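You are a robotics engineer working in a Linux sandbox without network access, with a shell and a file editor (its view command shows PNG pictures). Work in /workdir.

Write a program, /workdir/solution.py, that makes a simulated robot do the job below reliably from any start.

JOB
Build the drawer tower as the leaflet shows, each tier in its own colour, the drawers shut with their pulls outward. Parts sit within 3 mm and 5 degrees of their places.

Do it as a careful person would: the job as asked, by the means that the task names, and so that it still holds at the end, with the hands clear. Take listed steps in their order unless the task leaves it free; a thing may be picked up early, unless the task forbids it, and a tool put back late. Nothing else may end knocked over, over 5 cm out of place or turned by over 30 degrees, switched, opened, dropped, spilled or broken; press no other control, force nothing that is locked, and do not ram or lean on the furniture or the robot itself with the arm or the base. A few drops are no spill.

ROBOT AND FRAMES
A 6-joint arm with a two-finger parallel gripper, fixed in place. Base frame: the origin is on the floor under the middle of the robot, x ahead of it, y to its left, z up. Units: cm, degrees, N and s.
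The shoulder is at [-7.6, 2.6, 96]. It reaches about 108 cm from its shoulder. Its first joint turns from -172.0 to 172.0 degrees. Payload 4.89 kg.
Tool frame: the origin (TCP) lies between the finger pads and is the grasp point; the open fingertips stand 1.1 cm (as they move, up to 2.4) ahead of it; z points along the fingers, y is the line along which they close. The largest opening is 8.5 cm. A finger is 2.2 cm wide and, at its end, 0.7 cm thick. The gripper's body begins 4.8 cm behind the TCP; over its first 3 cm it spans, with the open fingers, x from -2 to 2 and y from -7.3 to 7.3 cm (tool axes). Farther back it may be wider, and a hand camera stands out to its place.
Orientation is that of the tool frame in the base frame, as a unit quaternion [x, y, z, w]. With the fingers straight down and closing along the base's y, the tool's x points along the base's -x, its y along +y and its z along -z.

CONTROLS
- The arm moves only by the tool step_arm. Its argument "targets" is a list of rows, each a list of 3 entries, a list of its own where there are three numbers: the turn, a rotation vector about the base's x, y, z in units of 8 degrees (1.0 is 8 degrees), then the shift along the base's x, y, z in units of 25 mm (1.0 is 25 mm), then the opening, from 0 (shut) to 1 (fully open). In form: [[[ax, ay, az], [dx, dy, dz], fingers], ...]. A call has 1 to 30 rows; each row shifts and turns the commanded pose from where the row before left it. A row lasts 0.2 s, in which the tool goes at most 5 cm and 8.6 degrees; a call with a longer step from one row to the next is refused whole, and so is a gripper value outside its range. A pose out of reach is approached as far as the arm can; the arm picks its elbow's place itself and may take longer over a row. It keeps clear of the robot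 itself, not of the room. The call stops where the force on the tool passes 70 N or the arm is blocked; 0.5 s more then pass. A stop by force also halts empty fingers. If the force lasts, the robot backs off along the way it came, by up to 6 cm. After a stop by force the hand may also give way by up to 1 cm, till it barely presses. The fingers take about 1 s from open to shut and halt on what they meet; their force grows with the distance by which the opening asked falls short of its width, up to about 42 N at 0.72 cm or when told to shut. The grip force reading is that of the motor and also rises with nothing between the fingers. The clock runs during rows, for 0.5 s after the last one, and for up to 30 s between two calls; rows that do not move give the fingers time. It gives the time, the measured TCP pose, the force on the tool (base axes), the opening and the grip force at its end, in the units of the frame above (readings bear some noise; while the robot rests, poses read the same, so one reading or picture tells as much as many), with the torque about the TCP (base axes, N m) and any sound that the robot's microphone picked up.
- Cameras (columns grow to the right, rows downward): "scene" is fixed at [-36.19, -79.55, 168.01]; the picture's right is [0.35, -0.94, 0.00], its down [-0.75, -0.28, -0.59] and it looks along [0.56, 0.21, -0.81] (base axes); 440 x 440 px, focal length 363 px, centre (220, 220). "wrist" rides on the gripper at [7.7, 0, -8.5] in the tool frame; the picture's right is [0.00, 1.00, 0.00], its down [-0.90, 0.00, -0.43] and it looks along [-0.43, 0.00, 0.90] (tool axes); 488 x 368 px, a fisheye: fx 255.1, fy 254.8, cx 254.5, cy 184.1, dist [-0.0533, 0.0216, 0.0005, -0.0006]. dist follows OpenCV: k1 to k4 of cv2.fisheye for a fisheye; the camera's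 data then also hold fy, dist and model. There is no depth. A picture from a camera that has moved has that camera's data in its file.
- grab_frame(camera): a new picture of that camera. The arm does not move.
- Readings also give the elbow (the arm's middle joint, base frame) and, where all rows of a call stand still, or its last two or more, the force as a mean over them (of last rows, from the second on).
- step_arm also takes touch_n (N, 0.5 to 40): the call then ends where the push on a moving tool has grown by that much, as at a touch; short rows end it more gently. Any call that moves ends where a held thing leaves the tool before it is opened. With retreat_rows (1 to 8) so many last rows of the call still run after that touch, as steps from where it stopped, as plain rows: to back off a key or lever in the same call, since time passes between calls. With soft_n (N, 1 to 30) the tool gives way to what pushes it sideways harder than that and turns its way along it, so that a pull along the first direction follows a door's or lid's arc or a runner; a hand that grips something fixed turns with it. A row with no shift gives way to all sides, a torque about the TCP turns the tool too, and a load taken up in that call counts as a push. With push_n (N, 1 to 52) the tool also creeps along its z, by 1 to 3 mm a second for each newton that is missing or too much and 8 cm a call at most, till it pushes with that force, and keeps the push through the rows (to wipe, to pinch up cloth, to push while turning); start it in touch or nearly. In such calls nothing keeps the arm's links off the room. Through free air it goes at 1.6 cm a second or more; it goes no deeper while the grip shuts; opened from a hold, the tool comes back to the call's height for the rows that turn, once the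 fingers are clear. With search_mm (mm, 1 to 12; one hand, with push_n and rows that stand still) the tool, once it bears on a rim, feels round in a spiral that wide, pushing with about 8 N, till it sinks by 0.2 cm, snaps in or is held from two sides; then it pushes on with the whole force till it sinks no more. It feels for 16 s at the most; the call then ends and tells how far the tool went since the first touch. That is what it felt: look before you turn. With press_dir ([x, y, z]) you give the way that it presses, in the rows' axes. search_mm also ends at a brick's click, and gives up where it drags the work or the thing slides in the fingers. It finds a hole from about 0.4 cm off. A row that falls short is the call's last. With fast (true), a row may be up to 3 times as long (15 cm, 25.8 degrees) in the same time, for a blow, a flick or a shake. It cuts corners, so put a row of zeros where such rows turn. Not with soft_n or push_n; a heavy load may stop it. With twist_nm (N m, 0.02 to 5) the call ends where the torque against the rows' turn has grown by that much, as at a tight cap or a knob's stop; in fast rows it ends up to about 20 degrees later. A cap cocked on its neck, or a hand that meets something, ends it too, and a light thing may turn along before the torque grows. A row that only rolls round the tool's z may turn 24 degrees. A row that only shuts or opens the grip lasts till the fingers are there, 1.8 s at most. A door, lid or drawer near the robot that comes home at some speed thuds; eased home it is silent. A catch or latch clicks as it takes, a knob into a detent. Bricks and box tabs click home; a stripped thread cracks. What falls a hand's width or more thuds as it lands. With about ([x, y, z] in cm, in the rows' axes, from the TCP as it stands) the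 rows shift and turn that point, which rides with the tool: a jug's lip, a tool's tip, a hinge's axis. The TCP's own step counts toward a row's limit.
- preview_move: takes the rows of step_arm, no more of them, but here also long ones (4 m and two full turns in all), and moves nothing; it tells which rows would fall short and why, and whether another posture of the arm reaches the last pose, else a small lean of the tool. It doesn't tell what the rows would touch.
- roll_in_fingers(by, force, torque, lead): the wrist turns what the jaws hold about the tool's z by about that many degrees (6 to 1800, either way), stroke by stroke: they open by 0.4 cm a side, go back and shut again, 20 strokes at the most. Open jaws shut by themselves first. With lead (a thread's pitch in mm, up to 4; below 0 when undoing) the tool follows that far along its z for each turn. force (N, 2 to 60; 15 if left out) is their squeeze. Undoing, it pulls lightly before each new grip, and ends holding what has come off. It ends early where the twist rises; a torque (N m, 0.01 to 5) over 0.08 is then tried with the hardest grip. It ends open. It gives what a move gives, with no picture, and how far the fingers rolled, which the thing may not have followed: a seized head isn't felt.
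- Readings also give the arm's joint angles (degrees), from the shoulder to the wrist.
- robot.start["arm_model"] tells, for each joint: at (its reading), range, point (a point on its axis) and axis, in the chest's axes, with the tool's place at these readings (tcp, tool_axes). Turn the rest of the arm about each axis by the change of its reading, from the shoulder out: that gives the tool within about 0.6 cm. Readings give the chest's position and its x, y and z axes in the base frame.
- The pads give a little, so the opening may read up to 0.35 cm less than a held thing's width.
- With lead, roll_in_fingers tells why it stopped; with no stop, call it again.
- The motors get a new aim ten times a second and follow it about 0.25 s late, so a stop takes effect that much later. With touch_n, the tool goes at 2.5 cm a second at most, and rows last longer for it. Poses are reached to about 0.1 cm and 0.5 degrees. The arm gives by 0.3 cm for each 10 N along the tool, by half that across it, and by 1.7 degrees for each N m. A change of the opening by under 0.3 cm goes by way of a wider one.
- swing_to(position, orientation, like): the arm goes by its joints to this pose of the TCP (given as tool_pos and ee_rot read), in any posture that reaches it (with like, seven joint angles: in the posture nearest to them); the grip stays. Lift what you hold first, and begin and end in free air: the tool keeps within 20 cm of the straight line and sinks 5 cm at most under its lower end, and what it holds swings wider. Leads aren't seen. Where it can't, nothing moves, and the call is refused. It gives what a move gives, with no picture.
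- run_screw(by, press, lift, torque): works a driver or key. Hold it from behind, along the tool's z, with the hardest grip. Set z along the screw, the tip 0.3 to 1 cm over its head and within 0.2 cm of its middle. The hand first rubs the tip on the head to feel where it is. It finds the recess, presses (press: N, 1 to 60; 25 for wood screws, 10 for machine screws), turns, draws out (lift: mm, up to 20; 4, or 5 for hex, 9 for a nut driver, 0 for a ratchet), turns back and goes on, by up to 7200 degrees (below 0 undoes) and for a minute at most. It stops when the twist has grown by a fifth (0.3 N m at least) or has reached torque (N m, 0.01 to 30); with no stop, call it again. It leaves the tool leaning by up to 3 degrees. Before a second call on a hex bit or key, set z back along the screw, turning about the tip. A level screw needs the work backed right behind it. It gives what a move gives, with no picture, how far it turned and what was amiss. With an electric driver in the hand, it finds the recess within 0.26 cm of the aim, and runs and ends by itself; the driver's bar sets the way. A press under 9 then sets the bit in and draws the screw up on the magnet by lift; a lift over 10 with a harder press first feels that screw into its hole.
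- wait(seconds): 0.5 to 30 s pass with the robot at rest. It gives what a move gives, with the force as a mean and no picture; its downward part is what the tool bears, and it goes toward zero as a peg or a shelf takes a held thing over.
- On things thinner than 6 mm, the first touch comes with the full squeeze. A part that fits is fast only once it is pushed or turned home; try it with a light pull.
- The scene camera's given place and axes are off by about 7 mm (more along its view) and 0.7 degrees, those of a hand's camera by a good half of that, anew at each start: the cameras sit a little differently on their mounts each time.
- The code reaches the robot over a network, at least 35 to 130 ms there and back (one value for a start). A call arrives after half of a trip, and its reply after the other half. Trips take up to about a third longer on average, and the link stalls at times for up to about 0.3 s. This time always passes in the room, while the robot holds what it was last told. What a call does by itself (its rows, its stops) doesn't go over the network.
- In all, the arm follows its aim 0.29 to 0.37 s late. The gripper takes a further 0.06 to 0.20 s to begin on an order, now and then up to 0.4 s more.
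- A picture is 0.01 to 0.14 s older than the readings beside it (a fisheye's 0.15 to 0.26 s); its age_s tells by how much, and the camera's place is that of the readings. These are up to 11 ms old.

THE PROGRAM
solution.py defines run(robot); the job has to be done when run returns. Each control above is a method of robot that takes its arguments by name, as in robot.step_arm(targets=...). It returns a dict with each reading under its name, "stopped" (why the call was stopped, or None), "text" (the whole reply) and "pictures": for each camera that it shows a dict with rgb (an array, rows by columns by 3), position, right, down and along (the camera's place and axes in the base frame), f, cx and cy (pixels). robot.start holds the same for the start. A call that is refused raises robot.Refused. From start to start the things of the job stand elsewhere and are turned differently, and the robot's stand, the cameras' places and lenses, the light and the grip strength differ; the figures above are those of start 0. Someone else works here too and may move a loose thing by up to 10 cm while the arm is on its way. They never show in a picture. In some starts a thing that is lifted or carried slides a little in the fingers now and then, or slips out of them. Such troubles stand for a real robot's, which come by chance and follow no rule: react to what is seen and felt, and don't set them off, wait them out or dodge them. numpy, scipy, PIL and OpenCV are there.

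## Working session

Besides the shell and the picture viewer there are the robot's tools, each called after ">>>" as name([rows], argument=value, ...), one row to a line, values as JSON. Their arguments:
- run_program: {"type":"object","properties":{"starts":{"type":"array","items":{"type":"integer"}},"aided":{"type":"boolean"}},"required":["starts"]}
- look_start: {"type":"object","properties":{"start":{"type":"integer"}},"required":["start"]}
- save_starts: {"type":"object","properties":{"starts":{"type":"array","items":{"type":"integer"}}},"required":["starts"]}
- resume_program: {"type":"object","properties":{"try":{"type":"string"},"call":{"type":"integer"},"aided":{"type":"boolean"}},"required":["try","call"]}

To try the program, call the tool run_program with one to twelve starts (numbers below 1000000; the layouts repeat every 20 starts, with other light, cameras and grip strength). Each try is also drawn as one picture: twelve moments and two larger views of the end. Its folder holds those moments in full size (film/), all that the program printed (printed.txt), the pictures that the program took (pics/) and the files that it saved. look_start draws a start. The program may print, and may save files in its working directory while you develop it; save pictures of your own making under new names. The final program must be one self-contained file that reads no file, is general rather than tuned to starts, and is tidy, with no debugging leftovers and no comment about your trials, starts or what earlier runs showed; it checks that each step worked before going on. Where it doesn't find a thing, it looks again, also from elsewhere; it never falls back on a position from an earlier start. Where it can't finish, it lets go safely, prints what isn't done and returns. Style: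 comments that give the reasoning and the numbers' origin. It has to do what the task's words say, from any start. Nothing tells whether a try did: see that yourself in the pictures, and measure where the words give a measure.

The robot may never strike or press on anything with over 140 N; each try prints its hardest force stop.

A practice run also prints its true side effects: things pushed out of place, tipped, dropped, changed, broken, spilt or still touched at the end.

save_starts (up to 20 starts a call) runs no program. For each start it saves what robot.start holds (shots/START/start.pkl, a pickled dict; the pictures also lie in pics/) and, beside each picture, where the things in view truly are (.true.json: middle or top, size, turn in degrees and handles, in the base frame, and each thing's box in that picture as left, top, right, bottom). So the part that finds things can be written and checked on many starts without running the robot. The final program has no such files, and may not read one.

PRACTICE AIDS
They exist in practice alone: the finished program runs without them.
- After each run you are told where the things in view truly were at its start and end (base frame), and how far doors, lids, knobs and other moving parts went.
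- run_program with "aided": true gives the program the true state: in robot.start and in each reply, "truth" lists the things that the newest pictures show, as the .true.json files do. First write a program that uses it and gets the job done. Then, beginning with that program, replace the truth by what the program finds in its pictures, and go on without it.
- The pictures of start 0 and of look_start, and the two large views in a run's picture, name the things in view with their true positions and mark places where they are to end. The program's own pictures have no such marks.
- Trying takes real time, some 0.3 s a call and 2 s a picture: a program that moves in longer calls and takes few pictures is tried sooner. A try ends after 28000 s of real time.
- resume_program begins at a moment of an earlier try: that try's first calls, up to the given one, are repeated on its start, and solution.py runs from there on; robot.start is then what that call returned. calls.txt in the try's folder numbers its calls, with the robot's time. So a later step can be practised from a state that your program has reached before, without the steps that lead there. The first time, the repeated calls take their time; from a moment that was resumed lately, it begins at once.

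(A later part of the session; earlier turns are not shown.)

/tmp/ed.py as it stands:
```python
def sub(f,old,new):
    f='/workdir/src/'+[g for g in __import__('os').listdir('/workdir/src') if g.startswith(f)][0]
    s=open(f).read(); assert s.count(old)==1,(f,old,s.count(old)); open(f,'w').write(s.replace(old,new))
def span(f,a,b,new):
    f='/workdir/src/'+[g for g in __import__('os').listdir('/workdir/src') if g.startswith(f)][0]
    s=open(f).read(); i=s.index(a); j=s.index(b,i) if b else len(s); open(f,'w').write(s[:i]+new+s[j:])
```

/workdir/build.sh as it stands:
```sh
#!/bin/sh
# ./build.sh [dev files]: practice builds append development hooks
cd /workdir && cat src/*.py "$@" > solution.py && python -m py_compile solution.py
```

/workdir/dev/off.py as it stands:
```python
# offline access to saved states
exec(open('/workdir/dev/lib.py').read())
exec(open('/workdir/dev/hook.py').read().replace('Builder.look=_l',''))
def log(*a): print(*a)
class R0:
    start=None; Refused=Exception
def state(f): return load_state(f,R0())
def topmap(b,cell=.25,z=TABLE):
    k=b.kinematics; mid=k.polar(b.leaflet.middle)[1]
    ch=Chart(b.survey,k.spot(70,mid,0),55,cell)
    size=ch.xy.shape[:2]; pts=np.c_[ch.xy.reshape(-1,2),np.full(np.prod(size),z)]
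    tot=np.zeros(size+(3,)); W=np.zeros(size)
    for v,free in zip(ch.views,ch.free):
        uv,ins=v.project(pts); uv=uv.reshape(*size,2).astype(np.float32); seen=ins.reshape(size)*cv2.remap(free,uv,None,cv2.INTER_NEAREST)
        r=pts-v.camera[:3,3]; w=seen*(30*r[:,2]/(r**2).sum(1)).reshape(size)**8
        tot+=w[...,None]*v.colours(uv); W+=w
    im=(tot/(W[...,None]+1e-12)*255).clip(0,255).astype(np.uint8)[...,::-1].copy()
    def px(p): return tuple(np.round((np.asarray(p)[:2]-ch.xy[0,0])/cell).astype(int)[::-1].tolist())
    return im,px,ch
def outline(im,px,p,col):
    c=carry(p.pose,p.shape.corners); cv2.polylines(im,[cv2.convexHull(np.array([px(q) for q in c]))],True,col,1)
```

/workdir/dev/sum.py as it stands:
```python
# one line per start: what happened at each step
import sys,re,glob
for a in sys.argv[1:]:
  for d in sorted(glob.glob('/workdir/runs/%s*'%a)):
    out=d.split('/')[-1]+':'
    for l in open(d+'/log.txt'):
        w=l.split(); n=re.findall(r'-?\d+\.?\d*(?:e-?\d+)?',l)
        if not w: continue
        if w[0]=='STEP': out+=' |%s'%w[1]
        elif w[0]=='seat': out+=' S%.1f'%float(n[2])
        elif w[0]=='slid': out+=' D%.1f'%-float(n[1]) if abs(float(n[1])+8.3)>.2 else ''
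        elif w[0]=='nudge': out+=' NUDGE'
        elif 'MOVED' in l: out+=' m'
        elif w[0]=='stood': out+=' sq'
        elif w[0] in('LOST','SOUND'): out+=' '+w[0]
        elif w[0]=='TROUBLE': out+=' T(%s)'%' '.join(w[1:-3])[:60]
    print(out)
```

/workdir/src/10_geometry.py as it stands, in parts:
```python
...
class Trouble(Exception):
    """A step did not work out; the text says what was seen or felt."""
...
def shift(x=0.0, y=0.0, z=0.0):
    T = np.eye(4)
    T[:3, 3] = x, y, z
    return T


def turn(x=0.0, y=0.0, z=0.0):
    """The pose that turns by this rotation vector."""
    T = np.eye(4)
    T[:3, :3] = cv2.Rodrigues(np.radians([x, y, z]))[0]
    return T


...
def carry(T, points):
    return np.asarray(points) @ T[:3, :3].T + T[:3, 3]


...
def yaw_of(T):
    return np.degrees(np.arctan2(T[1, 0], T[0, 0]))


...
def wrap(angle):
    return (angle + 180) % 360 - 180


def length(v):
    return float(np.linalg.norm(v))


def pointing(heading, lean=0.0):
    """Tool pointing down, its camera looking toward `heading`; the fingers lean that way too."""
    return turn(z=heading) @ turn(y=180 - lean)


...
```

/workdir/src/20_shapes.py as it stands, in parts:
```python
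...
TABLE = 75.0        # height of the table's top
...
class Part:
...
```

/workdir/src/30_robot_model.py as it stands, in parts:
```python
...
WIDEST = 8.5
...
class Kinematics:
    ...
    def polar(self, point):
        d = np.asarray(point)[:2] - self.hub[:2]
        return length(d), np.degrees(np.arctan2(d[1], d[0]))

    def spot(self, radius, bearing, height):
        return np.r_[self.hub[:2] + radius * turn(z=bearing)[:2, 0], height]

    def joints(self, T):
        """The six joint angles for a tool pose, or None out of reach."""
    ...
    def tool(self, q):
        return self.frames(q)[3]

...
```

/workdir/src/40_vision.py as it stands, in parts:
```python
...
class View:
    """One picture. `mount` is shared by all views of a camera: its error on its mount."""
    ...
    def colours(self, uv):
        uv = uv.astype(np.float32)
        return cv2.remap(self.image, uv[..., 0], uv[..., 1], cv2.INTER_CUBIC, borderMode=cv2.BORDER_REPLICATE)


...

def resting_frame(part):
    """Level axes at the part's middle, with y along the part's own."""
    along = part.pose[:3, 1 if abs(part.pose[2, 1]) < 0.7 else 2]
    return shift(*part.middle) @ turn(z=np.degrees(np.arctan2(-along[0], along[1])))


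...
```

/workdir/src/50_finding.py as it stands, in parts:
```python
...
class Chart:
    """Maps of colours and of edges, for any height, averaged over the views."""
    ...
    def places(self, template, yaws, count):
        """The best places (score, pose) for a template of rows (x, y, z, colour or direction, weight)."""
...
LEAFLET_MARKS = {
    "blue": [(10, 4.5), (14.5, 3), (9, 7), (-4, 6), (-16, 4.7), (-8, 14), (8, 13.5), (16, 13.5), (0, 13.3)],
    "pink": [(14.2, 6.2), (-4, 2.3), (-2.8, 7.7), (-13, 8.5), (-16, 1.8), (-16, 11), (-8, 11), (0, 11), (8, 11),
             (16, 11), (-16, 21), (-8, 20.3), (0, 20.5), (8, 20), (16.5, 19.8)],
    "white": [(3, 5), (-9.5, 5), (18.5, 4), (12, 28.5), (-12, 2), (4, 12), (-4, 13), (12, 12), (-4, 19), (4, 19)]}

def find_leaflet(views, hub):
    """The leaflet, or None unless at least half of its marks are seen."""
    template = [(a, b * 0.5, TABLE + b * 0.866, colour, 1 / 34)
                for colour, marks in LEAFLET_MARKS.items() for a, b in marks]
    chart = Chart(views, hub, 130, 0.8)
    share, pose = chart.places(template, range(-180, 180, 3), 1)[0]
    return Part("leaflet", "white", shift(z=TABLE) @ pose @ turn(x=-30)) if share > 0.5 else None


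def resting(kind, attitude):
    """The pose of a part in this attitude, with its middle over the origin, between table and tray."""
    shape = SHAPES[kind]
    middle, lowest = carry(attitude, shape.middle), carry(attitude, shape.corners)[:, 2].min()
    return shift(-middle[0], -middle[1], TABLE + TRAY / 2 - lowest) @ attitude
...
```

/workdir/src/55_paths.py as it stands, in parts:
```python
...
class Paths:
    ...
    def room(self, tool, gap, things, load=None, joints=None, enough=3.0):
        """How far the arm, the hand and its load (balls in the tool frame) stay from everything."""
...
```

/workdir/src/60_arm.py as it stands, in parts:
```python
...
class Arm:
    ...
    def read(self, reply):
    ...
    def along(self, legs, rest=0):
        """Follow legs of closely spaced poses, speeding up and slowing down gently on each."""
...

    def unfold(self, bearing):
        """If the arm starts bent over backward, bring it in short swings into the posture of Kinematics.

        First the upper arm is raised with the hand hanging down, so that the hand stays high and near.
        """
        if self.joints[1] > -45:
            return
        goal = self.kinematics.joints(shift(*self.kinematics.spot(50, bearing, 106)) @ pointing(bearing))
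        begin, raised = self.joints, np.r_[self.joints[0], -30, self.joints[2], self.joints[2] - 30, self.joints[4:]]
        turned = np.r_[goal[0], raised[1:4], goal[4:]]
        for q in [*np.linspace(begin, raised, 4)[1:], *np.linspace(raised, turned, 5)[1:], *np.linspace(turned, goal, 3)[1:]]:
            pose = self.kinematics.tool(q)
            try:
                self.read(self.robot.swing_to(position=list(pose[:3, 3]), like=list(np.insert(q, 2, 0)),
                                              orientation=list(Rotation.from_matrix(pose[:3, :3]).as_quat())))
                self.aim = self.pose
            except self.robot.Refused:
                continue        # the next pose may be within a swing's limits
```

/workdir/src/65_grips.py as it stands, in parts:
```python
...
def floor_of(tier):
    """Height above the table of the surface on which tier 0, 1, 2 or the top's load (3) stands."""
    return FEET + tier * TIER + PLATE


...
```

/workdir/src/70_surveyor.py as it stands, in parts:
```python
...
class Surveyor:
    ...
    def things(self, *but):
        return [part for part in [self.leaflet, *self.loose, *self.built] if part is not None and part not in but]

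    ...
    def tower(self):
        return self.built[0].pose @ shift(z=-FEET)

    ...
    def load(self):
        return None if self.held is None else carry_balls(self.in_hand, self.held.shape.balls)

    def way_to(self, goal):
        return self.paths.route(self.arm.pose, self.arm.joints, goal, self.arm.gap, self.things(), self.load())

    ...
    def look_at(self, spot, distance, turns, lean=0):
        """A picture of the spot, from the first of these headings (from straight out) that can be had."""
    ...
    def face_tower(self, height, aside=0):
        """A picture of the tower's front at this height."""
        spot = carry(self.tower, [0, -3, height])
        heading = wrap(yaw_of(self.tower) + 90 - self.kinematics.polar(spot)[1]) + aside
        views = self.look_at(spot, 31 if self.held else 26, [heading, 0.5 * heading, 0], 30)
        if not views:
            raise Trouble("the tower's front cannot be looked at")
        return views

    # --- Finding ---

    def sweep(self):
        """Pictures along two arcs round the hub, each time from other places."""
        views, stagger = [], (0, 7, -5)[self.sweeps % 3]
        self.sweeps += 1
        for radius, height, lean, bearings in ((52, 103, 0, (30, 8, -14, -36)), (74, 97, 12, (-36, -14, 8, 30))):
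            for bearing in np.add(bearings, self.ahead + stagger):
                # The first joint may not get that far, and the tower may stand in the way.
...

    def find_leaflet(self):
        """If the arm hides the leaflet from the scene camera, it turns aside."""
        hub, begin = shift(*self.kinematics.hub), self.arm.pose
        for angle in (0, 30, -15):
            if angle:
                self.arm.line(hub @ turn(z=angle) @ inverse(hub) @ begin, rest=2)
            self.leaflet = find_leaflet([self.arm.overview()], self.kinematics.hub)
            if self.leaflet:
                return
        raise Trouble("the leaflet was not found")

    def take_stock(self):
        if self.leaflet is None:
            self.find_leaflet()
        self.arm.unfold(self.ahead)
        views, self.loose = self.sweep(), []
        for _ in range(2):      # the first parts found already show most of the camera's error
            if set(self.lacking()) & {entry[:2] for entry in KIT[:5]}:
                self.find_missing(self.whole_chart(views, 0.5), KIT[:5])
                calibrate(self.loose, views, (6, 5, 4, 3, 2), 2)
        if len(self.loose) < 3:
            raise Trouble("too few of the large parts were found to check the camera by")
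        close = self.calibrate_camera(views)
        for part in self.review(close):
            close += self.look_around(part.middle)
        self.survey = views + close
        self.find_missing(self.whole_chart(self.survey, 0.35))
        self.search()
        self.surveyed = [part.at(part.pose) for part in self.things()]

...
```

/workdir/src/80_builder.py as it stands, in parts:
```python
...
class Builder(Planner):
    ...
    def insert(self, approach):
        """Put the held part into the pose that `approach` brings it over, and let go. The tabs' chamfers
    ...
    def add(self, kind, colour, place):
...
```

```bash
cd /workdir; cat > dev/t40.py <<'E'
exec(open('/workdir/dev/lib.py').read())
for s in sys.argv[1:]:
    st=pickle.load(open(f'/workdir/shots/{s}/start.pkl','rb'))
    class R: start=st
    b=Builder(R)
    v=View(st['pictures']['scene'],np.eye(4))
    template = [(a, bb * 0.5, TABLE + bb * 0.866, colour, 1 / 34) for colour, marks in LEAFLET_MARKS.items() for a, bb in marks]
    pl=Chart([v],b.kinematics.hub,130,.8).places(template, range(-180, 180, 3), 2)
    b.leaflet=find_leaflet([v],b.kinematics.hub)
    t=json.load(open(f'/workdir/shots/{s}/pics/000_scene.true.json'))
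    out=[s,[round(float(p[0]),2) for p in pl]]
    if b.leaflet:
        out+=[np.round(b.kinematics.polar(b.leaflet.middle)),round(yaw_of(b.leaflet.pose)), b.arm.joints, b.arm.pose[:3,3], round(b.paths.room(b.arm.pose,8.5,b.things(),None,b.arm.joints),1)]
        ok=[]
        if b.arm.joints[1]<=-45: ok='unfold'
        else:
          for bearing in np.add((30,8,-14,-36),b.ahead):
            goal = shift(*b.kinematics.spot(52, bearing, 103)) @ pointing(bearing, 0)
            ok.append(int(bool(b.way_to(goal))))
        out.append(ok)
    print(*out)
E
python dev/t40.py 22 $(seq 1000 1018); rm -f runs/031_start22/log.txt; touch runs/031_start22/log.txt; python dev/sum.py 031
```

```text
22 [0.65, 0.6] [112. -56.] -129 [-113.8   42.3   43.3   85.6   90.  -113.7] [-13.06 -76.49 106.28] -3.4 [0, 0, 0, 0]
1000 [0.69, 0.55] [ 97. -60.] -138 [-112.5   41.8   49.9   91.8   90.  -112.4] [-11.26 -76.75 102.24] 0.5 [0, 0, 0, 0]
1001 [0.66, 0.52] [101. -59.] -126 [-95.4  -8.7 110.9 102.2  90.  -95.4] [ 15.41 -42.98 105.52] 3.0 [1, 1, 1, 0]
1002 [0.63, 0.51] [110. -57.] -135 [-62.8   2.4  97.2  99.6  90.  -62.8] [ 40.97 -38.77 107.69] 3.0 [1, 1, 1, 1]
1003 [0.65, 0.53] [109. -53.] -147 [-113.4    4.9  104.3  109.2   90.  -113.4] [ -1.86 -51.84 101.25] 3.0 [1, 1, 1, 1]
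1004 [0.63, 0.59] [87. -9.] -102 [-91.    6.7  97.9 104.7  90.  -90.9] [ 18.53 -53.13 104.07] 3.0 [1, 1, 1, 1]
1005 [0.68, 0.51] [101. -54.] -144 [-110.7   41.5   47.9   89.4   90.  -110.7] [ -8.86 -77.06 104.02] -1.2 [0, 0, 0, 0]
1006 [0.68, 0.51] [ 94. -53.] -132 [-67.5  10.9  94.2 105.1  90.  -67.5] [ 39.76 -46.5  103.29] 3.0 [1, 1, 1, 1]
1007 [0.68, 0.52] [ 97. -58.] -135 [-111.4   42.5   56.4   98.9   90.  -111.3] [ -9.74 -76.99  97.08] 3.0 [1, 1, 1, 0]
1008 [0.69, 0.55] [ 94. -49.] -138 [-88.  -5. 105. 100.  90. -88.] [ 20.95 -44.43 107.29] 3.0 [1, 1, 1, 1]
1009 [0.68, 0.53] [ 93. -52.] -141 [-102.2    1.7  109.7  111.4   90.  -102.2] [  8.96 -49.5  100.02] 3.0 [1, 1, 1, 1]
1010 [0.67, 0.64] [86. -8.] -84 [-11.3   0.4 104.1 104.4  90.  -11.3] [ 55.91   3.66 104.53] 3.0 [1, 1, 1, 1]
1011 [0.61, 0.52] [ 91. -47.] -138 [-52.   -4.3 101.9  97.6  90.  -52. ] [ 44.68 -27.74 108.97] 3.0 [1, 1, 1, 1]
1012 [0.67, 0.51] [102. -56.] -138 [-50.9  -3.6 108.9 105.3  90.  -50.9] [ 44.85 -26.62 103.82] 3.0 [1, 1, 1, 1]
1013 [0.7, 0.62] [ 97. -56.] -138 [-97.9  16.4  82.3  98.7  90.  -97.9] [ 10.95 -62.   106.61] 1.8 [1, 1, 1, 1]
1014 [0.66, 0.51] [ 93. -50.] -135 [-48.   10.   97.1 107.1  90.  -48. ] [ 52.69 -31.82 102.12] 3.0 [1, 1, 1, 1]
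1015 [0.69, 0.5] [106. -51.] -129 [-70.2  -6.  116.7 110.7  90.1 -70.3] [ 32.9  -35.22 100.2 ] 3.0 [1, 1, 1, 1]
1016 [0.67, 0.58] [104. -59.] -138 [-111.5   14.8   92.9  107.7   90.  -111.5] [ -2.85 -59.1  100.94] 3.0 [1, 1, 1, 0]
1017 [0.67, 0.51] [102. -53.] -132 [-56.2  -4.2 100.6  96.4  90.  -56.2] [ 42.63 -30.63 109.8 ] 3.0 [1, 1, 1, 1]
1018 [0.67, 0.51] [106. -62.] -144 [-52.8 -12.7 107.4  94.7  90.  -52.8] [ 40.68 -23.52 110.04] 3.0 [1, 1, 1, 0]
031_start22:
031_start24: |0 |1 S-0.1 |2 S-0.0 |3 S4.6 S0.1 |4 m S0.1 |5 m S0.1 |6 S0.0 |7 S0.1 |8 S0.0 |9 S-0.0 |10 m S0.0 |11 S0.1 |12 S-0.0 |13 D3.4 |14 |14 D3.4 |15 D8.8 D3.9 |16 D3.9 |17 S0.1 T(the tower's front cannot be looked at) T(the tower's front cannot be looked at) T(the tower's front cannot be looked at) T(the tower's front cannot be looked at) T(the tower's front cannot be looked at) T(the tower's front cannot be looked at) T(the tower's front cannot be looked at)
031_start25: |0 |1 S-0.0 |2 S-0.0 |3 S-0.0 |4 S0.1 |5 S0.1 |6 S0.1 |7 S0.0 |8 S-0.0 |9 S0.0 |10 S0.0 |11 S-0.0 |12 S0.0 |13 D8.6 D8.6 D3.3 |14 |14 D3.3 |15 D3.8 |16 D3.8 |17 S0.1
031_start38: |0 |1 S0.0 |2 S0.1 |3 S0.1 |4 m S3.7 S3.6 S3.5 m S3.5 S0.0 NUDGE |5 S0.1 |6 S0.1 |7 S0.0 |8 S0.1 |9 S0.0 |10 S0.1 |11 S0.0 |12 S0.1 |13 D9.0 D3.4 |14 |14 D3.3 |15 D8.8 D3.7 |16 |16 D3.8 |17 S0.1
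```

>>> save_starts(starts=[1019,1020,1021,1022,1023,1024,1025,1026,1027,1028,1029,1030,1031,1032,1033,1034,1035,1036,1037,1038])

```text
shots/1019: start.pkl, pics/000_scene.true.json, pics/000_wrist.true.json
shots/1020: start.pkl, pics/000_scene.true.json, pics/000_wrist.true.json
shots/1021: start.pkl, pics/000_scene.true.json, pics/000_wrist.true.json
shots/1022: start.pkl, pics/000_scene.true.json, pics/000_wrist.true.json
shots/1023: start.pkl, pics/000_scene.true.json, pics/000_wrist.true.json
shots/1024: start.pkl, pics/000_scene.true.json, pics/000_wrist.true.json
shots/1025: start.pkl, pics/000_scene.true.json, pics/000_wrist.true.json
shots/1026: start.pkl, pics/000_scene.true.json, pics/000_wrist.true.json
shots/1027: start.pkl, pics/000_scene.true.json, pics/000_wrist.true.json
shots/1028: start.pkl, pics/000_scene.true.json, pics/000_wrist.true.json
shots/1029: start.pkl, pics/000_scene.true.json, pics/000_wrist.true.json
shots/1030: start.pkl, pics/000_scene.true.json, pics/000_wrist.true.json
shots/1031: start.pkl, pics/000_scene.true.json, pics/000_wrist.true.json
shots/1032: start.pkl, pics/000_scene.true.json, pics/000_wrist.true.json
shots/1033: start.pkl, pics/000_scene.true.json, pics/000_wrist.true.json
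shots/1034: start.pkl, pics/000_scene.true.json, pics/000_wrist.true.json
shots/1035: start.pkl, pics/000_scene.true.json, pics/000_wrist.true.json
shots/1036: start.pkl, pics/000_scene.true.json, pics/000_wrist.true.json
shots/1037: start.pkl, pics/000_scene.true.json, pics/000_wrist.true.json
shots/1038: start.pkl, pics/000_scene.true.json, pics/000_wrist.true.json
```

>>> save_starts(starts=[1039,1040,1041,1042,1043,1044,1045,1046,1047,1048,1049,1050,1051,1052,1053,1054,1055,1056,1057,1058])

```text
shots/1039: start.pkl, pics/000_scene.true.json, pics/000_wrist.true.json
shots/1040: start.pkl, pics/000_scene.true.json, pics/000_wrist.true.json
shots/1041: start.pkl, pics/000_scene.true.json, pics/000_wrist.true.json
shots/1042: start.pkl, pics/000_scene.true.json, pics/000_wrist.true.json
shots/1043: start.pkl, pics/000_scene.true.json, pics/000_wrist.true.json
shots/1044: start.pkl, pics/000_scene.true.json, pics/000_wrist.true.json
shots/1045: start.pkl, pics/000_scene.true.json, pics/000_wrist.true.json
shots/1046: start.pkl, pics/000_scene.true.json, pics/000_wrist.true.json
shots/1047: start.pkl, pics/000_scene.true.json, pics/000_wrist.true.json
shots/1048: start.pkl, pics/000_scene.true.json, pics/000_wrist.true.json
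shots/1049: start.pkl, pics/000_scene.true.json, pics/000_wrist.true.json
shots/1050: start.pkl, pics/000_scene.true.json, pics/000_wrist.true.json
shots/1051: start.pkl, pics/000_scene.true.json, pics/000_wrist.true.json
shots/1052: start.pkl, pics/000_scene.true.json, pics/000_wrist.true.json
shots/1053: start.pkl, pics/000_scene.true.json, pics/000_wrist.true.json
shots/1054: start.pkl, pics/000_scene.true.json, pics/000_wrist.true.json
shots/1055: start.pkl, pics/000_scene.true.json, pics/000_wrist.true.json
shots/1056: start.pkl, pics/000_scene.true.json, pics/000_wrist.true.json
shots/1057: start.pkl, pics/000_scene.true.json, pics/000_wrist.true.json
shots/1058: start.pkl, pics/000_scene.true.json, pics/000_wrist.true.json
```

```bash
cd /workdir; python dev/t40.py $(seq 1019 1058); tail -22 runs/031_start24/log.txt; cat src/65_grips.py
```

```text
1019 [0.65, 0.57] [ 95. -57.] -129 [-47.1 -10.9 117.4 106.6  90.1 -47.1] [ 42.72 -19.88 102.38] 3.0 [1, 1, 1, 0]
1020 [0.68, 0.56] [ 98. -60.] -138 [-113.1   42.    51.2   93.2   90.  -113. ] [-12.08 -76.63 101.17] 1.4 [0, 0, 0, 0]
1021 [0.62, 0.53] [100. -59.] -126 [-82.8   5.6 104.4 110.   90.  -82.8] [ 25.65 -48.94 100.69] 3.0 [1, 1, 1, 0]
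1022 [0.62, 0.62] [ 75. -40.] 60 [-115.    42.5   51.9   94.5   90.  -115. ] [-14.8  -76.17 100.1 ] 2.3 [1, 1, 1, 1]
1023 [0.66, 0.6] [108. -53.] -147 [-106.1   17.9   84.9  102.8   90.  -106.1] [  1.83 -62.61 103.54] 1.3 [1, 1, 1, 1]
1024 [0.69, 0.58] [ 86. -10.] -102 [-65.4   4.2 102.1 106.3  90.  -65.5] [ 39.28 -40.56 103.2 ] 3.0 [1, 1, 1, 1]
1025 [0.71, 0.55] [102. -55.] -144 [-119.5   43.9   54.    97.9   90.  -119.5] [-20.92 -74.73  97.06] 3.0 [1, 1, 1, 1]
1026 [0.7, 0.57] [ 93. -56.] -135 [-114.5    8.7   89.5   98.3   89.9 -114.4] [ -4.71 -55.88 108.26] 3.0 [1, 1, 1, 1]
1027 [0.66, 0.51] [ 99. -58.] -135 [-67.9  -1.8 113.4 111.5  90.  -68. ] [ 35.33 -36.81  99.92] 3.0 [1, 1, 1, 0]
1028 [0.65, 0.54] [ 90. -50.] -141 [-114.9   11.5   98.5  110.    90.1 -114.9] [ -5.16 -55.81  99.99] 3.0 [1, 1, 1, 1]
1029 [0.65, 0.52] [ 94. -50.] -138 [-94.7 -10.2 114.6 104.4  90.  -94.7] [ 15.99 -41.42 103.87] 3.0 [1, 1, 1, 1]
1030 [0.63, 0.52] [88. -8.] -84 [-22.3  -0.1 101.9 101.8  90.  -22.3] [ 55.75  -5.91 106.29] 3.0 [1, 1, 1, 1]
1031 [0.67, 0.53] [ 91. -50.] -138 [-99.9   1.8  96.2  98.1  90.  -99.9] [ 10.57 -51.71 108.79] 3.0 [1, 1, 1, 1]
1032 [0.68, 0.51] [106. -55.] -138 [-69.1  15.3  93.5 108.8  90.  -69.1] [ 39.37 -49.71 100.12] 3.0 [1, 1, 1, 1]
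1033 [0.67, 0.59] [ 97. -56.] -138 [-110.7   42.4   56.6   99.    90.  -110.7] [ -8.83 -77.12  97.09] 3.0 [1, 1, 1, 1]
1034 [0.68, 0.54] [ 94. -51.] -135 [ 83.4 -90.5  81.3  -9.2  90.   83.4] [-11.8  -36.96 110.09] 3.0 unfold
1035 [0.71, 0.61] [103. -52.] -132 [-50.2 -13.4 122.9 109.5  90.2 -50.1] [ 39.96 -19.95 100.04] 3.0 [1, 1, 1, 1]
1036 [0.71, 0.57] [100. -58.] -135 [-113.8   42.1   50.7   92.8   90.  -113.8] [-13.09 -76.47 101.37] 1.2 [0, 0, 0, 0]
1037 [0.67, 0.58] [103. -53.] -129 [ 81.  -90.5  80.9  -9.6  90.   81. ] [-13.37 -36.42 110.06] 3.0 unfold
1038 [0.69, 0.55] [110. -63.] -144 [-87.    9.5  91.1 100.6  90.  -87. ] [ 22.34 -54.76 106.47] 3.0 [1, 1, 1, 0]
1039 [0.62, 0.56] [ 96. -56.] -129 [-45.9   1.2 104.2 105.4  90.  -45.9] [ 49.49 -25.56 103.89] 3.0 [1, 1, 1, 1]
1040 [0.63, 0.57] [ 97. -59.] -138 [-111.3    0.7  109.3  109.9   90.  -111.3] [  1.29 -48.96 100.95] 3.0 [1, 1, 1, 0]
1041 [0.71, 0.55] [102. -59.] -126 [-89.2  18.   85.4 103.4  90.  -89.2] [ 20.23 -61.06 103.16] 1.3 [1, 1, 1, 0]
1042 [0.71, 0.52] [112. -56.] -132 [-114.1   11.    97.8  108.9   90.  -114.1] [ -4.31 -55.89 100.81] 3.0 [1, 1, 1, 1]
1043 [0.7, 0.53] [110. -54.] -147 [-116.5   43.3   54.9   98.3   90.  -116.5] [-16.86 -75.76  97.07] 3.0 [1, 1, 1, 1]
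1044 [0.67, 0.65] [87. -9.] -102 [-92.    7.4  99.7 107.1  90.  -92. ] [ 17.52 -53.35 102.44] 3.0 [1, 1, 1, 1]
1045 [0.66, 0.54] [100. -54.] -141 [-97.8  -3.3 101.1  97.8  90.  -97.8] [ 13.02 -47.77 108.92] 3.0 [1, 1, 1, 1]
1046 [0.66, 0.51] [ 92. -56.] -135 [ 80.8 -90.5  80.9  -9.6  90.   80.8] [-13.47 -36.4  110.06] 3.0 unfold
1047 [0.69, 0.5] [100. -57.] -135 [-113.6   -5.3  101.8   96.6   90.  -113.6] [  0.22 -46.64 109.63] 3.0 [1, 1, 1, 0]
1048 [0.64, 0.57] [ 93. -49.] -138 [-103.8   -6.6  118.7  112.1   90.  -103.8] [  9.13 -43.45  99.27] 3.0 [1, 1, 1, 1]
1049 [0.71, 0.52] [ 94. -51.] -141 [-110.8   12.8   94.3  107.1   90.  -110.8] [ -1.65 -57.96 101.69] 3.0 [1, 1, 1, 1]
1050 [0.67, 0.52] [87. -7.] -84 [-92.6  -4.3 104.8 100.5  90.  -92.6] [ 17.36 -45.94 107.04] 3.0 [1, 1, 1, 1]
1051 [0.7, 0.62] [ 89. -50.] -141 [-114.7   42.3   45.3   87.6   90.  -114.7] [-14.37 -76.26 104.91] -2.1 [0, 0, 0, 0]
1052 [0.68, 0.57] [103. -56.] -138 [-41.1   9.5  90.4  99.9  90.1 -41.1] [ 56.7  -26.5  107.04] 3.0 [1, 1, 1, 1]
1053 [0.64, 0.53] [100. -57.] -138 [-40.7  -7.2 109.7 102.5  90.  -40.7] [ 47.29 -17.84 105.49] 3.0 [1, 1, 1, 0]
1054 [0.66, 0.56] [ 94. -50.] -135 [-62.8   0.2  99.4  99.5  90.  -62.8] [ 40.19 -37.29 107.8 ] 3.0 [1, 1, 1, 1]
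1055 [0.61, 0.56] [106. -52.] -129 [-114.2   42.2   49.9   92.1   90.  -114.2] [-13.64 -76.36 101.87] 0.8 [0, 0, 0, 0]
1056 [0.64, 0.52] [100. -57.] -135 [ 81.2 -90.5  81.   -9.5  90.   81.2] [-13.22 -36.46 110.1 ] 3.0 unfold
1057 [0.71, 0.56] [102. -53.] -129 [-111.6   10.9   98.9  109.9   90.  -111.6] [ -1.75 -56.01 100.2 ] 3.0 [1, 1, 1, 1]
1058 [0.71, 0.54] [108. -62.] -144 [-68.2   4.1 105.3 109.4  90.  -68.3] [ 36.99 -41.51 101.21] 3.0 [1, 1, 1, 0]
  pushed  0.04 [ 0.5 -0.3 -1.1]
  track 102 blue deck 0.86 [-0.02  0.01 -0.01]
  check 102 blue small drawer 0.86 [-0.01 -0.12  0.01 -0.86  0.1  -0.11]
STEP 17 ('cup', 'pink') 956.4 call 538
plan pink cup 0.0 [-69.1   39.59  87.43 127.01  90.   125.05] [-52.54   4.18 110.8  114.99  90.   -19.31]
  refit 103 pink cup 0.74 0.0 [0.02 0.19 0.01 0.   0.   2.66]
  gripped 4.24 31.7 [-0.06 -0.07  0.28] [ 0.05 -0.   -0.03 -0.14 -0.22  0.01]
  taken 104 pink cup [-0.02 -0.01  0.02 -0.02  0.03  0.01]
  lifted 4.24 [-0.12  0.09 -0.13] 974.1
  held 105 pink cup 0.58 0.53 0.58  [ 0.01 -0.01  0.01  0.03  0.01  0.01]
  held 106 pink cup 0.58 0.59 0.64  [ 0.04  0.02 -0.01 -0.14  0.1  -0.03]
  track 106 blue top 0.89 [-0.01 -0.02  0.03]
  seat [ 0.06  0.01  0.08 -0.16 -0.04 -0.17] 4.24
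  track 107 blue top 0.89 [-0.02  0.02  0.1 ]
  check 107 pink cup 0.79 [ 0.03 -0.08  0.17  0.38 -0.02 -0.09]
TROUBLE the tower's front cannot be looked at call 566 1000.3
TROUBLE the tower's front cannot be looked at call 566 1000.3
TROUBLE the tower's front cannot be looked at call 566 1000.3
TROUBLE the tower's front cannot be looked at call 566 1000.3
TROUBLE the tower's front cannot be looked at call 566 1000.3
TROUBLE the tower's front cannot be looked at call 566 1000.3
TROUBLE the tower's front cannot be looked at call 566 1000.3
# ---------------------------------------------------------------------------
# Where the parts belong, and where they can be held.
# ---------------------------------------------------------------------------

def floor_of(tier):
    """Height above the table of the surface on which tier 0, 1, 2 or the top's load (3) stands."""
    return FEET + tier * TIER + PLATE


DRAWER_Y = -0.15    # shut, as the leaflet's view from above shows it: 1 mm short of the back wall
SMALL_X = 3.1       # midway between the deck's middle rib and a side

WIDE_PLACE = shift(0, DRAWER_Y, floor_of(0))

# The leaflet's steps 1 to 11: kind, colour and place in the tower's frame.
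STEPS = [
    ("base", "pink", shift(z=FEET)),
    *[("side", "pink", shift(x, 0, floor_of(0))) for x in (-SIDE_X, SIDE_X)],
    ("wide drawer", "pink", WIDE_PLACE),
    *[("divider", "yellow", shift(x, DRAWER_Y, floor_of(0) + 0.28)) for x in (-GROOVE_X, GROOVE_X)],
    ("deck", "white", shift(z=FEET + TIER)),
    *[("side", "white", shift(x, 0, floor_of(1))) for x in (-SIDE_X, SIDE_X)],
    ("deck", "blue", shift(z=FEET + 2 * TIER)),
    *[("side", "blue", shift(x, 0, floor_of(2))) for x in (-SIDE_X, SIDE_X)],
    ("top", "blue", shift(z=FEET + 3 * TIER)),
    *[("small drawer", colour, shift(x, DRAWER_Y, floor_of(tier)))
      for tier, colour in ((1, "white"), (2, "blue")) for x in (-SMALL_X, SMALL_X)],
    ("cup", "pink", shift(3.265, 2.09, floor_of(3))),
]

# For each kind: the lowest point that the fingertips may reach (x, y, z), the axis along which the
# fingers close, the width between them, and a cost for being off balance.
BACK_WALL = [(x, 4.815, 1.9, "y", 0.37, abs(x) / 2) for x in (0, -3, 3)]
HOLDS = {
    "base": BACK_WALL,
    "deck": BACK_WALL,
    "top": [(0.86, 1.25, 0.9, "x", 0.34, 0), (0.86, -1.85, 0.9, "x", 0.34, 0.3), (2.9, -0.29, 0.9, "y", 0.34, 0.8),
            (-1.3, 4.455, 0.9, "y", 0.31, 2), (-1.3, -4.455, 0.9, "y", 0.31, 2)],
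    "side": [(0, y, 1.8, "x", 0.87, abs(y) / 2) for y in (0, -2.5, 2.5)],
    "divider": [(0, y, 2.25, "x", 0.3, abs(y)) for y in (0, -2, 2)],
    "wide drawer": [(0, -4.54, 2.87, "y", 0.25, 0), (-3.9, -4.54, 2.0, "y", 0.25, 2), (3.9, -4.54, 2.0, "y", 0.25, 2),
                    (0, 4.54, 2.0, "y", 0.25, 0), (-5.84, 0, 2.0, "x", 0.25, 1), (5.84, 0, 2.0, "x", 0.25, 1)],
    "small drawer": [(0, y, 1.3, "x", 5.8, abs(y) / 6) for y in (0, -3.2, 3.2)]
                    + [(0, 4.54, 2.0, "y", 0.25, 2), (0, -4.54, 2.87, "y", 0.25, 2.5),
                       (-2.755, 0, 2.0, "x", 0.25, 1.5), (2.755, 0, 2.0, "x", 0.25, 1.5)],
    "cup": [(0, 0, 3.2, axis, 4.2, 0) for axis in "xy"],
}

PEEP = 5.0      # gap through which the camera sees a part between the fingers
BALANCED = 4.1  # a drawer that stands out less than this has its weight on the deck
HEADROOM = 7.0  # the hand rises so far to come clear of a side
LET_GO = 1.0    # how much wider than a part the fingers open to leave it
# How far a part must rise to be out of its rack, and how far it sinks into its place in the tower.
LIFT = {"side": 6.5, "divider": 4.5, "base": 3, "deck": 3, "top": 3, "wide drawer": 3, "small drawer": 3, "cup": 3}
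LEAD_IN = {"side": 0.7, "divider": 3.87, "deck": 0.7, "top": 0.7, "wide drawer": 4.6, "cup": 1.6}


class Grip:
    """The tool's pose in a part's frame, with the fingers' gap when holding and when passing it.

    The hand leans only about the line along which the fingers close. Where that does not reach a far side,
    the fingers come askew by `tip` and so tip the side, as far as its tabs' play in the rack allows.
    """

    def __init__(self, hold, heading, lean, tip):
        x, y, z, _, self.width, cost = hold
        self.cost = cost + abs(lean) / 10 + abs(tip) / 2
        self.open = min(WIDEST, self.width + 1.6 + abs(tip) / 8)
        corner = 1.1 * abs(np.sin(np.radians(lean)))       # a leaning fingertip's corner dips
        # The tips move ahead as they close, so the shut fingers decide.
        self.tool = shift(x, y, z + corner) @ pointing(heading, lean) @ shift(z=-tip_ahead(self.width))
        self.taking = turn(y=tip) @ self.tool


@functools.cache
def grips_for(kind):
    """All grips, best first."""
    tips = range(-12, 13, 4) if kind == "side" else [0]
    return sorted((Grip(hold, (90 if hold[3] == "x" else 0) + side, lean, tip)
                   for hold in HOLDS[kind] for side in (0, 180) for lean in range(-50, 51, 10) for tip in tips),
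                  key=lambda grip: grip.cost)
```

```bash
cd /workdir; cat dev/ed.py; cat > /tmp/a.py <<'E'
exec(open('/workdir/dev/off.py').read())
b=state('/workdir/runs/031_start24/t180.st')
print(b.kinematics.polar(b.tower[:3,3]), yaw_of(b.tower), b.arm.pose[:3,3], b.arm.gap)
for height in (floor_of(0)+2,floor_of(1)+2):
  spot = carry(b.tower, [0, -3, height]); bearing=b.kinematics.polar(spot)[1]
  heading = wrap(yaw_of(b.tower) + 90 - bearing)
  for more,h in itertools.product((0,15,-15,30,-30),(heading,heading+25,heading-25,heading+50,heading-50)):
    camera = shift(*spot) @ pointing(bearing + h, 30 + more) @ turn(y=-11) @ shift(z=-26)
    goal = camera @ turn(y=11) @ shift(-7.7, 0, 8.5)
    r=b.paths.room(goal,WIDEST,b.things())
    print(round(height),more,round(h),goal[:3,3],round(r,1),b.kinematics.joints(goal), bool(r>1.5 and b.way_to(goal)))
E
python /tmp/a.py
```

```text
def sub(f,old,new):
    f='/workdir/src/'+[g for g in __import__('os').listdir('/workdir/src') if g.startswith(f)][0]
    s=open(f).read(); assert s.count(old)==1,(f,old,s.count(old)); open(f,'w').write(s.replace(old,new))
def span(f,a,b,new):
    f='/workdir/src/'+[g for g in __import__('os').listdir('/workdir/src') if g.startswith(f)][0]
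    s=open(f).read(); i=s.index(a); j=s.index(b,i) if b else len(s); open(f,'w').write(s[:i]+new+s[j:])
(48.243307509949084, np.float64(-33.40238048729617)) -123.0959729415236 [ 46.2  -30.5  104.63] 8.49
3 0 0 [ 38.63 -21.58  94.08] -inf None False
3 0 25 [ 37.69 -24.07  94.08] 0.9 [-75.34 -20.6  146.38 138.37  62.54 -64.15] False
3 0 -25 [ 40.53 -19.72  94.08] 0.9 [-45.4  -14.54 148.08 162.93  96.31  11.04] False
3 0 50 [ 37.9  -26.72  94.08] 0.7 [-77.7  -11.51 135.9  121.74  60.11 -95.31] False
3 0 -50 [ 43.03 -18.84  94.08] 0.7 [-32.55  -6.05 138.91 153.01 112.71  46.46] False
3 15 0 [ 35.31 -19.42  91.95] -inf None False
3 15 25 [ 33.77 -23.51  91.95] -inf None False
3 15 -25 [ 38.43 -16.36  91.95] -inf None False
3 15 50 [ 34.11 -27.87  91.95] 2.4 [ -92.96   -9.37  140.26  112.12   48.32 -117.07] True
3 15 -50 [ 42.56 -14.9   91.95] 2.4 [-19.33   3.   145.51 172.36 129.37  55.13] True
3 -15 0 [ 42.3  -23.97  95.12] 0.3 [-54.59 -10.31 133.98 137.67  84.56 -20.83] False
3 -15 25 [ 42.03 -24.68  95.12] 0.2 [-59.15  -9.79 132.25 132.03  78.39 -50.08] False
3 -15 -25 [ 42.84 -23.44  95.12] 0.2 [-48.97  -8.66 132.93 139.09  92.35   8.82] False
3 -15 50 [ 42.09 -25.44  95.12] -0.4 [-61.45  -7.11 128.15 124.14  75.32 -77.96] False
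3 -15 -50 [ 43.56 -23.18  95.12] 0.6 [-44.05  -5.55 129.41 135.61  99.38  38.08] False
3 30 0 [ 32.57 -17.63  88.86] -inf None False
3 30 25 [ 30.53 -23.05  88.86] -inf None False
3 30 -25 [ 36.7  -13.58  88.86] -inf None False
3 30 50 [ 30.98 -28.82  88.86] 3.0 [-104.34    1.32  140.59   99.98   42.23 -140.51] True
3 30 -50 [ 42.16 -11.66  88.86] 3.0 [ -7.35  21.55 147.61 192.25 147.07  63.06] True
3 -30 0 [ 46.07 -26.43  94.99] -0.5 [-49.62   2.6  116.83 119.43  90.   -16.52] False
3 -30 25 [ 46.48 -25.32  94.99] -0.5 [-48.32   2.26 117.19 119.45  90.   -40.22] False
3 -30 -25 [ 45.22 -27.26  94.99] 0.2 [-51.09   2.27 117.17 119.45  90.     7.  ] False
3 -30 50 [ 46.39 -24.13  94.99] -0.5 [-47.4    1.3  118.19 119.48  90.   -64.31] False
3 -30 -50 [ 44.1  -27.65  94.99] 0.2 [-52.51   1.33 118.15 119.48  90.    30.59] False
8 0 0 [ 38.63 -21.58  99.48] -inf None False
8 0 25 [ 37.69 -24.07  99.48] 3.0 [-75.34 -26.65 140.3  126.24  62.54 -64.15] True
8 0 -25 [ 40.53 -19.72  99.48] 3.0 [-45.4  -22.24 142.59 149.74  96.31  11.04] True
8 0 50 [ 37.9  -26.72  99.48] 3.0 [-77.7  -16.37 130.26 111.24  60.11 -95.31] True
8 0 -50 [ 43.03 -18.84  99.48] 3.0 [-32.55 -12.44 133.98 141.69 112.71  46.46] True
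8 15 0 [ 35.31 -19.42  97.35] -inf None False
8 15 25 [ 33.77 -23.51  97.35] -inf None False
8 15 -25 [ 38.43 -16.36  97.35] -inf None False
8 15 50 [ 34.11 -27.87  97.35] 3.0 [ -92.96  -15.6   135.03  100.66   48.32 -117.07] True
8 15 -50 [ 42.56 -14.9   97.35] 3.0 [-19.33  -6.67 141.84 159.01 129.37  55.13] True
8 -15 0 [ 42.3  -23.97 100.52] 3.0 [-54.59 -14.94 128.36 127.42  84.56 -20.83] True
8 -15 25 [ 42.03 -24.68 100.52] 2.1 [-59.15 -14.14 126.59 122.02  78.39 -50.08] True
8 -15 -25 [ 42.84 -23.44 100.52] 3.0 [-48.97 -13.31 127.43 128.93  92.35   8.82] True
8 -15 50 [ 42.09 -25.44 100.52] 1.2 [-61.45 -11.06 122.53 114.57  75.32 -77.96] False
8 -15 -50 [ 43.56 -23.18 100.52] 3.0 [-44.05  -9.95 124.04 125.84  99.38  38.08] True
8 30 0 [ 32.57 -17.63  94.26] -inf None False
8 30 25 [ 30.53 -23.05  94.26] -inf None False
8 30 -25 [ 36.7  -13.58  94.26] -inf None False
8 30 50 [ 30.98 -28.82  94.26] 3.0 [-104.34   -6.59  136.57   88.04   42.23 -140.51] True
8 30 -50 [ 42.16 -11.66  94.26] 3.0 [ -7.35   8.81 146.34 178.24 147.07  63.06] True
8 -30 0 [ 46.07 -26.43 100.39] 1.0 [-49.62  -0.79 111.56 110.77  90.   -16.52] False
8 -30 25 [ 46.48 -25.32 100.39] 1.1 [-48.32  -1.14 111.9  110.76  90.   -40.22] False
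8 -30 -25 [ 45.22 -27.26 100.39] 1.9 [-51.09  -1.12 111.89 110.76  90.     7.  ] True
8 -30 50 [ 46.39 -24.13 100.39] 1.0 [-47.4   -2.12 112.86 110.73  90.   -64.31] False
8 -30 -50 [ 44.1  -27.65 100.39] 1.6 [-52.51  -2.09 112.83 110.73  90.    30.59] True
```

```bash
cd /workdir; cat > /tmp/e.py <<'E'
exec(open('/workdir/dev/ed.py').read())
span('50','def find_leaflet','def resting','''def find_leaflet(views, hub):
    """The leaflet, or None unless at least half of its marks are seen."""
    template = [(a, b * 0.5, TABLE + b * 0.866, colour, 1 / 34)
                for colour, marks in LEAFLET_MARKS.items() for a, b in marks]
    for share, pose in Chart(views, hub, 130, 0.8).places(template, range(-180, 180, 3), 30):
        # The kit has the same colours. But the leaflet stands behind it and faces the robot, to be read.
        away = pose[:2, 3] - hub[:2]
        if share > 0.5 and length(away) > 70 and away @ pose[:2, 1] > 0.75 * length(away):
            return Part("leaflet", "white", shift(z=TABLE) @ pose @ turn(x=-30))
    return None


''')
span('60','    def unfold',None,'''    def unfold(self, bearing):
        """From wherever the arm starts, bring it into the posture of Kinematics, high over the table's near edge.

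        If it starts bent over backward, it goes in short swings: first the upper arm is raised with the hand
        hanging down, so that the hand stays high and near.
        """
        begin = self.joints
        goal = self.kinematics.joints(shift(*self.kinematics.spot(50, bearing, 106)) @ pointing(bearing))
        if begin[1] > -45:
            return self.along([[self.kinematics.tool(q) for q in np.linspace(begin, goal, 40)[1:]]], rest=1)
        raised = np.r_[begin[0], -30, begin[2], begin[2] - 30, begin[4:]]
        turned = np.r_[goal[0], raised[1:4], goal[4:]]
        for q in [*np.linspace(begin, raised, 4)[1:], *np.linspace(raised, turned, 5)[1:], *np.linspace(turned, goal, 3)[1:]]:
            pose = self.kinematics.tool(q)
            try:
                self.read(self.robot.swing_to(position=list(pose[:3, 3]), like=list(np.insert(q, 2, 0)),
                                              orientation=list(Rotation.from_matrix(pose[:3, :3]).as_quat())))
                self.aim = self.pose
            except self.robot.Refused:
                continue        # the next pose may be within a swing's limits
        if np.abs(self.joints - goal).max() > 30:
            raise Trouble("the arm did not unfold")
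''')
sub('70','''        self.arm.unfold(self.ahead)
''','''        if not self.sweeps:
            self.arm.unfold(self.ahead + 20)
''')
sub('70','''                        break
        return views
''','''                        break
        if len(views) < 3:
            raise Trouble("the table cannot be looked over")
        return views
''')
span('70','        heading = wrap(yaw_of(self.tower) + 90','    # --- Finding','''        heading, distance = wrap(yaw_of(self.tower) + 90 - self.kinematics.polar(spot)[1]), 31 if self.held else 26
        # Between the robot and a near tower there may only be room to look from the side.
        views = (self.look_at(spot, distance, (heading + aside) * np.array([1, 0.5, 0]), 30)
                 or self.look_at(spot, distance + 4, heading + np.array([25, -25, 50, -50]) * (np.sign(aside) or 1), 30))
        if not views:
            raise Trouble("the tower's front cannot be looked at")
        return views

''')
E
python /tmp/e.py; cat > dev/t40.py <<'E'
exec(open('/workdir/dev/lib.py').read())
for s in sys.argv[1:]:
    st=pickle.load(open(f'/workdir/shots/{s}/start.pkl','rb'))
    class R: start=st
    b=Builder(R); k=b.kinematics
    v=View(st['pictures']['scene'],np.eye(4))
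    template = [(a, bb * 0.5, TABLE + bb * 0.866, colour, 1 / 34) for colour, marks in LEAFLET_MARKS.items() for a, bb in marks]
    pl=Chart([v],k.hub,130,.8).places(template, range(-180, 180, 3), 30)
    b.leaflet=find_leaflet([v],k.hub)
    ok=[(round(float(sh),2),round(length(p[:2,3]-b.leaflet.pose[:2,3]))) for sh,p in pl if length(p[:2,3]-k.hub[:2])>70 and (p[:2,3]-k.hub[:2])@p[:2,1]>.75*length(p[:2,3]-k.hub[:2])]
    far=[o for o in ok if o[1]>8]
    away=b.leaflet.pose[:2,3]-k.hub[:2]
    goal=k.joints(shift(*k.spot(50,b.ahead+20,106))@pointing(b.ahead+20))
    qs=np.linspace(b.arm.joints,goal,20)
    print(s,ok[0][0],far[:1],round(length(away)),round(b.ahead),round(away@b.leaflet.pose[:2,1]/length(away)/.866,2),round(min(k.tool(q)[2,3] for q in qs)),goal[0].round(), round(length(k.tool(b.arm.joints)[:3,3]-b.arm.pose[:3,3]),2))
E
python dev/t40.py 22 $(seq 1000 1058) | sort -k1,1n | awk '{printf "%s | ", $0; if (NR%2==0) print ""}'
```

```text
22 0.65 [(0.49, 32)] 104 -56 0.95 106 -52.0 0.06 | 1000 0.69 [(0.48, 15)] 89 -60 0.97 102 -56.0 0.12 | 
1001 0.66 [(0.47, 16)] 93 -59 0.91 106 -54.0 0.04 | 1002 0.63 [(0.51, 32)] 102 -57 0.98 106 -52.0 0.04 | 
1003 0.65 [(0.48, 32)] 101 -53 1.0 101 -49.0 0.05 | 1004 0.63 [] 78 -9 1.0 104 -5.0 0.11 | 
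1005 0.68 [(0.47, 15)] 92 -54 1.0 104 -49.0 0.09 | 1006 0.68 [] 85 -53 0.98 103 -49.0 0.04 | 
1007 0.68 [(0.47, 14)] 89 -58 0.97 97 -53.0 0.03 | 1008 0.69 [] 86 -49 1.0 106 -44.0 0.06 | 
1009 0.68 [(0.48, 15)] 85 -52 1.0 100 -47.0 0.08 | 1010 0.67 [(0.46, 15)] 78 -8 0.96 104 -4.0 0.08 | 
1011 0.61 [(0.46, 45)] 83 -47 1.0 106 -43.0 0.03 | 1012 0.67 [(0.49, 33)] 94 -56 0.99 104 -51.0 0.09 | 
1013 0.7 [(0.49, 14)] 88 -56 0.99 106 -52.0 0.06 | 1014 0.66 [(0.45, 16)] 85 -50 1.0 102 -45.0 0.02 | 
1015 0.69 [(0.47, 15)] 97 -51 0.98 100 -46.0 0.03 | 1016 0.67 [(0.49, 12)] 95 -59 0.98 101 -54.0 0.05 | 
1017 0.67 [(0.49, 34)] 94 -53 0.98 106 -48.0 0.02 | 1018 0.67 [(0.48, 14)] 98 -62 0.99 106 -57.0 0.02 | 
1019 0.65 [(0.47, 16)] 87 -57 0.94 102 -53.0 0.05 | 1020 0.68 [(0.48, 16)] 89 -60 0.98 101 -55.0 0.04 | 
1021 0.62 [(0.45, 16)] 92 -59 0.91 101 -55.0 0.04 | 1022 0.62 [(0.48, 32)] 106 -58 0.97 100 -54.0 0.09 | 
1023 0.66 [(0.49, 29)] 99 -53 1.0 104 -49.0 0.04 | 1024 0.69 [(0.5, 13)] 78 -10 1.0 103 -6.0 0.03 | 
1025 0.71 [(0.49, 12)] 93 -55 1.0 97 -51.0 0.05 | 1026 0.7 [(0.51, 14)] 85 -56 0.98 106 -52.0 0.04 | 
1027 0.66 [(0.46, 16)] 90 -58 0.97 100 -53.0 0.12 | 1028 0.65 [(0.48, 15)] 82 -50 1.0 100 -45.0 0.06 | 
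1029 0.65 [(0.5, 42)] 85 -50 1.0 104 -46.0 0.05 | 1030 0.63 [] 80 -8 0.96 106 -4.0 0.02 | 
1031 0.67 [(0.49, 13)] 82 -50 1.0 106 -45.0 0.06 | 1032 0.68 [(0.48, 35)] 97 -55 0.99 100 -51.0 0.07 | 
1033 0.67 [(0.47, 15)] 89 -56 0.99 97 -52.0 0.05 | 1034 0.68 [(0.47, 14)] 86 -51 0.99 106 -46.0 0.04 | 
1035 0.71 [(0.51, 14)] 95 -52 0.98 100 -48.0 0.06 | 1036 0.71 [(0.5, 14)] 92 -58 0.97 101 -54.0 0.05 | 
1037 0.67 [(0.47, 15)] 95 -53 0.96 106 -49.0 0.06 | 1038 0.69 [(0.5, 14)] 101 -63 0.99 106 -58.0 0.05 | 
1039 0.62 [] 88 -56 0.95 104 -52.0 0.08 | 1040 0.63 [(0.48, 14)] 89 -59 0.98 101 -55.0 0.08 | 
1041 0.71 [(0.49, 35)] 94 -59 0.91 103 -54.0 0.03 | 1042 0.71 [(0.49, 29)] 104 -56 0.96 101 -52.0 0.08 | 
1043 0.7 [(0.48, 15)] 101 -54 1.0 97 -49.0 0.09 | 1044 0.67 [(0.48, 13)] 79 -9 1.0 102 -4.0 0.05 | 
1045 0.66 [] 92 -54 1.0 106 -49.0 0.04 | 1046 0.66 [] 84 -56 0.98 106 -51.0 0.01 | 
1047 0.69 [(0.46, 15)] 91 -57 0.97 106 -53.0 0.08 | 1048 0.64 [(0.45, 44)] 85 -49 1.0 99 -45.0 0.02 | 
1049 0.71 [(0.48, 14)] 85 -51 1.0 102 -46.0 0.04 | 1050 0.67 [(0.47, 15)] 79 -7 0.97 106 -2.0 0.04 | 
1051 0.7 [(0.47, 14)] 81 -50 1.0 105 -46.0 0.07 | 1052 0.68 [(0.48, 33)] 94 -56 0.99 106 -52.0 0.07 | 
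1053 0.64 [(0.49, 15)] 92 -57 0.98 105 -53.0 0.03 | 1054 0.66 [(0.46, 16)] 86 -50 1.0 106 -45.0 0.08 | 
1055 0.61 [(0.48, 34)] 98 -52 0.97 102 -47.0 0.04 | 1056 0.64 [(0.46, 15)] 91 -57 0.97 106 -53.0 0.03 | 
1057 0.71 [(0.5, 15)] 94 -53 0.96 100 -49.0 0.11 | 1058 0.71 [(0.48, 25)] 99 -62 0.99 101 -58.0 0.06 | 
```

```bash
cd /workdir; ./build.sh dev/hook.py
```

```text
(no output)
```

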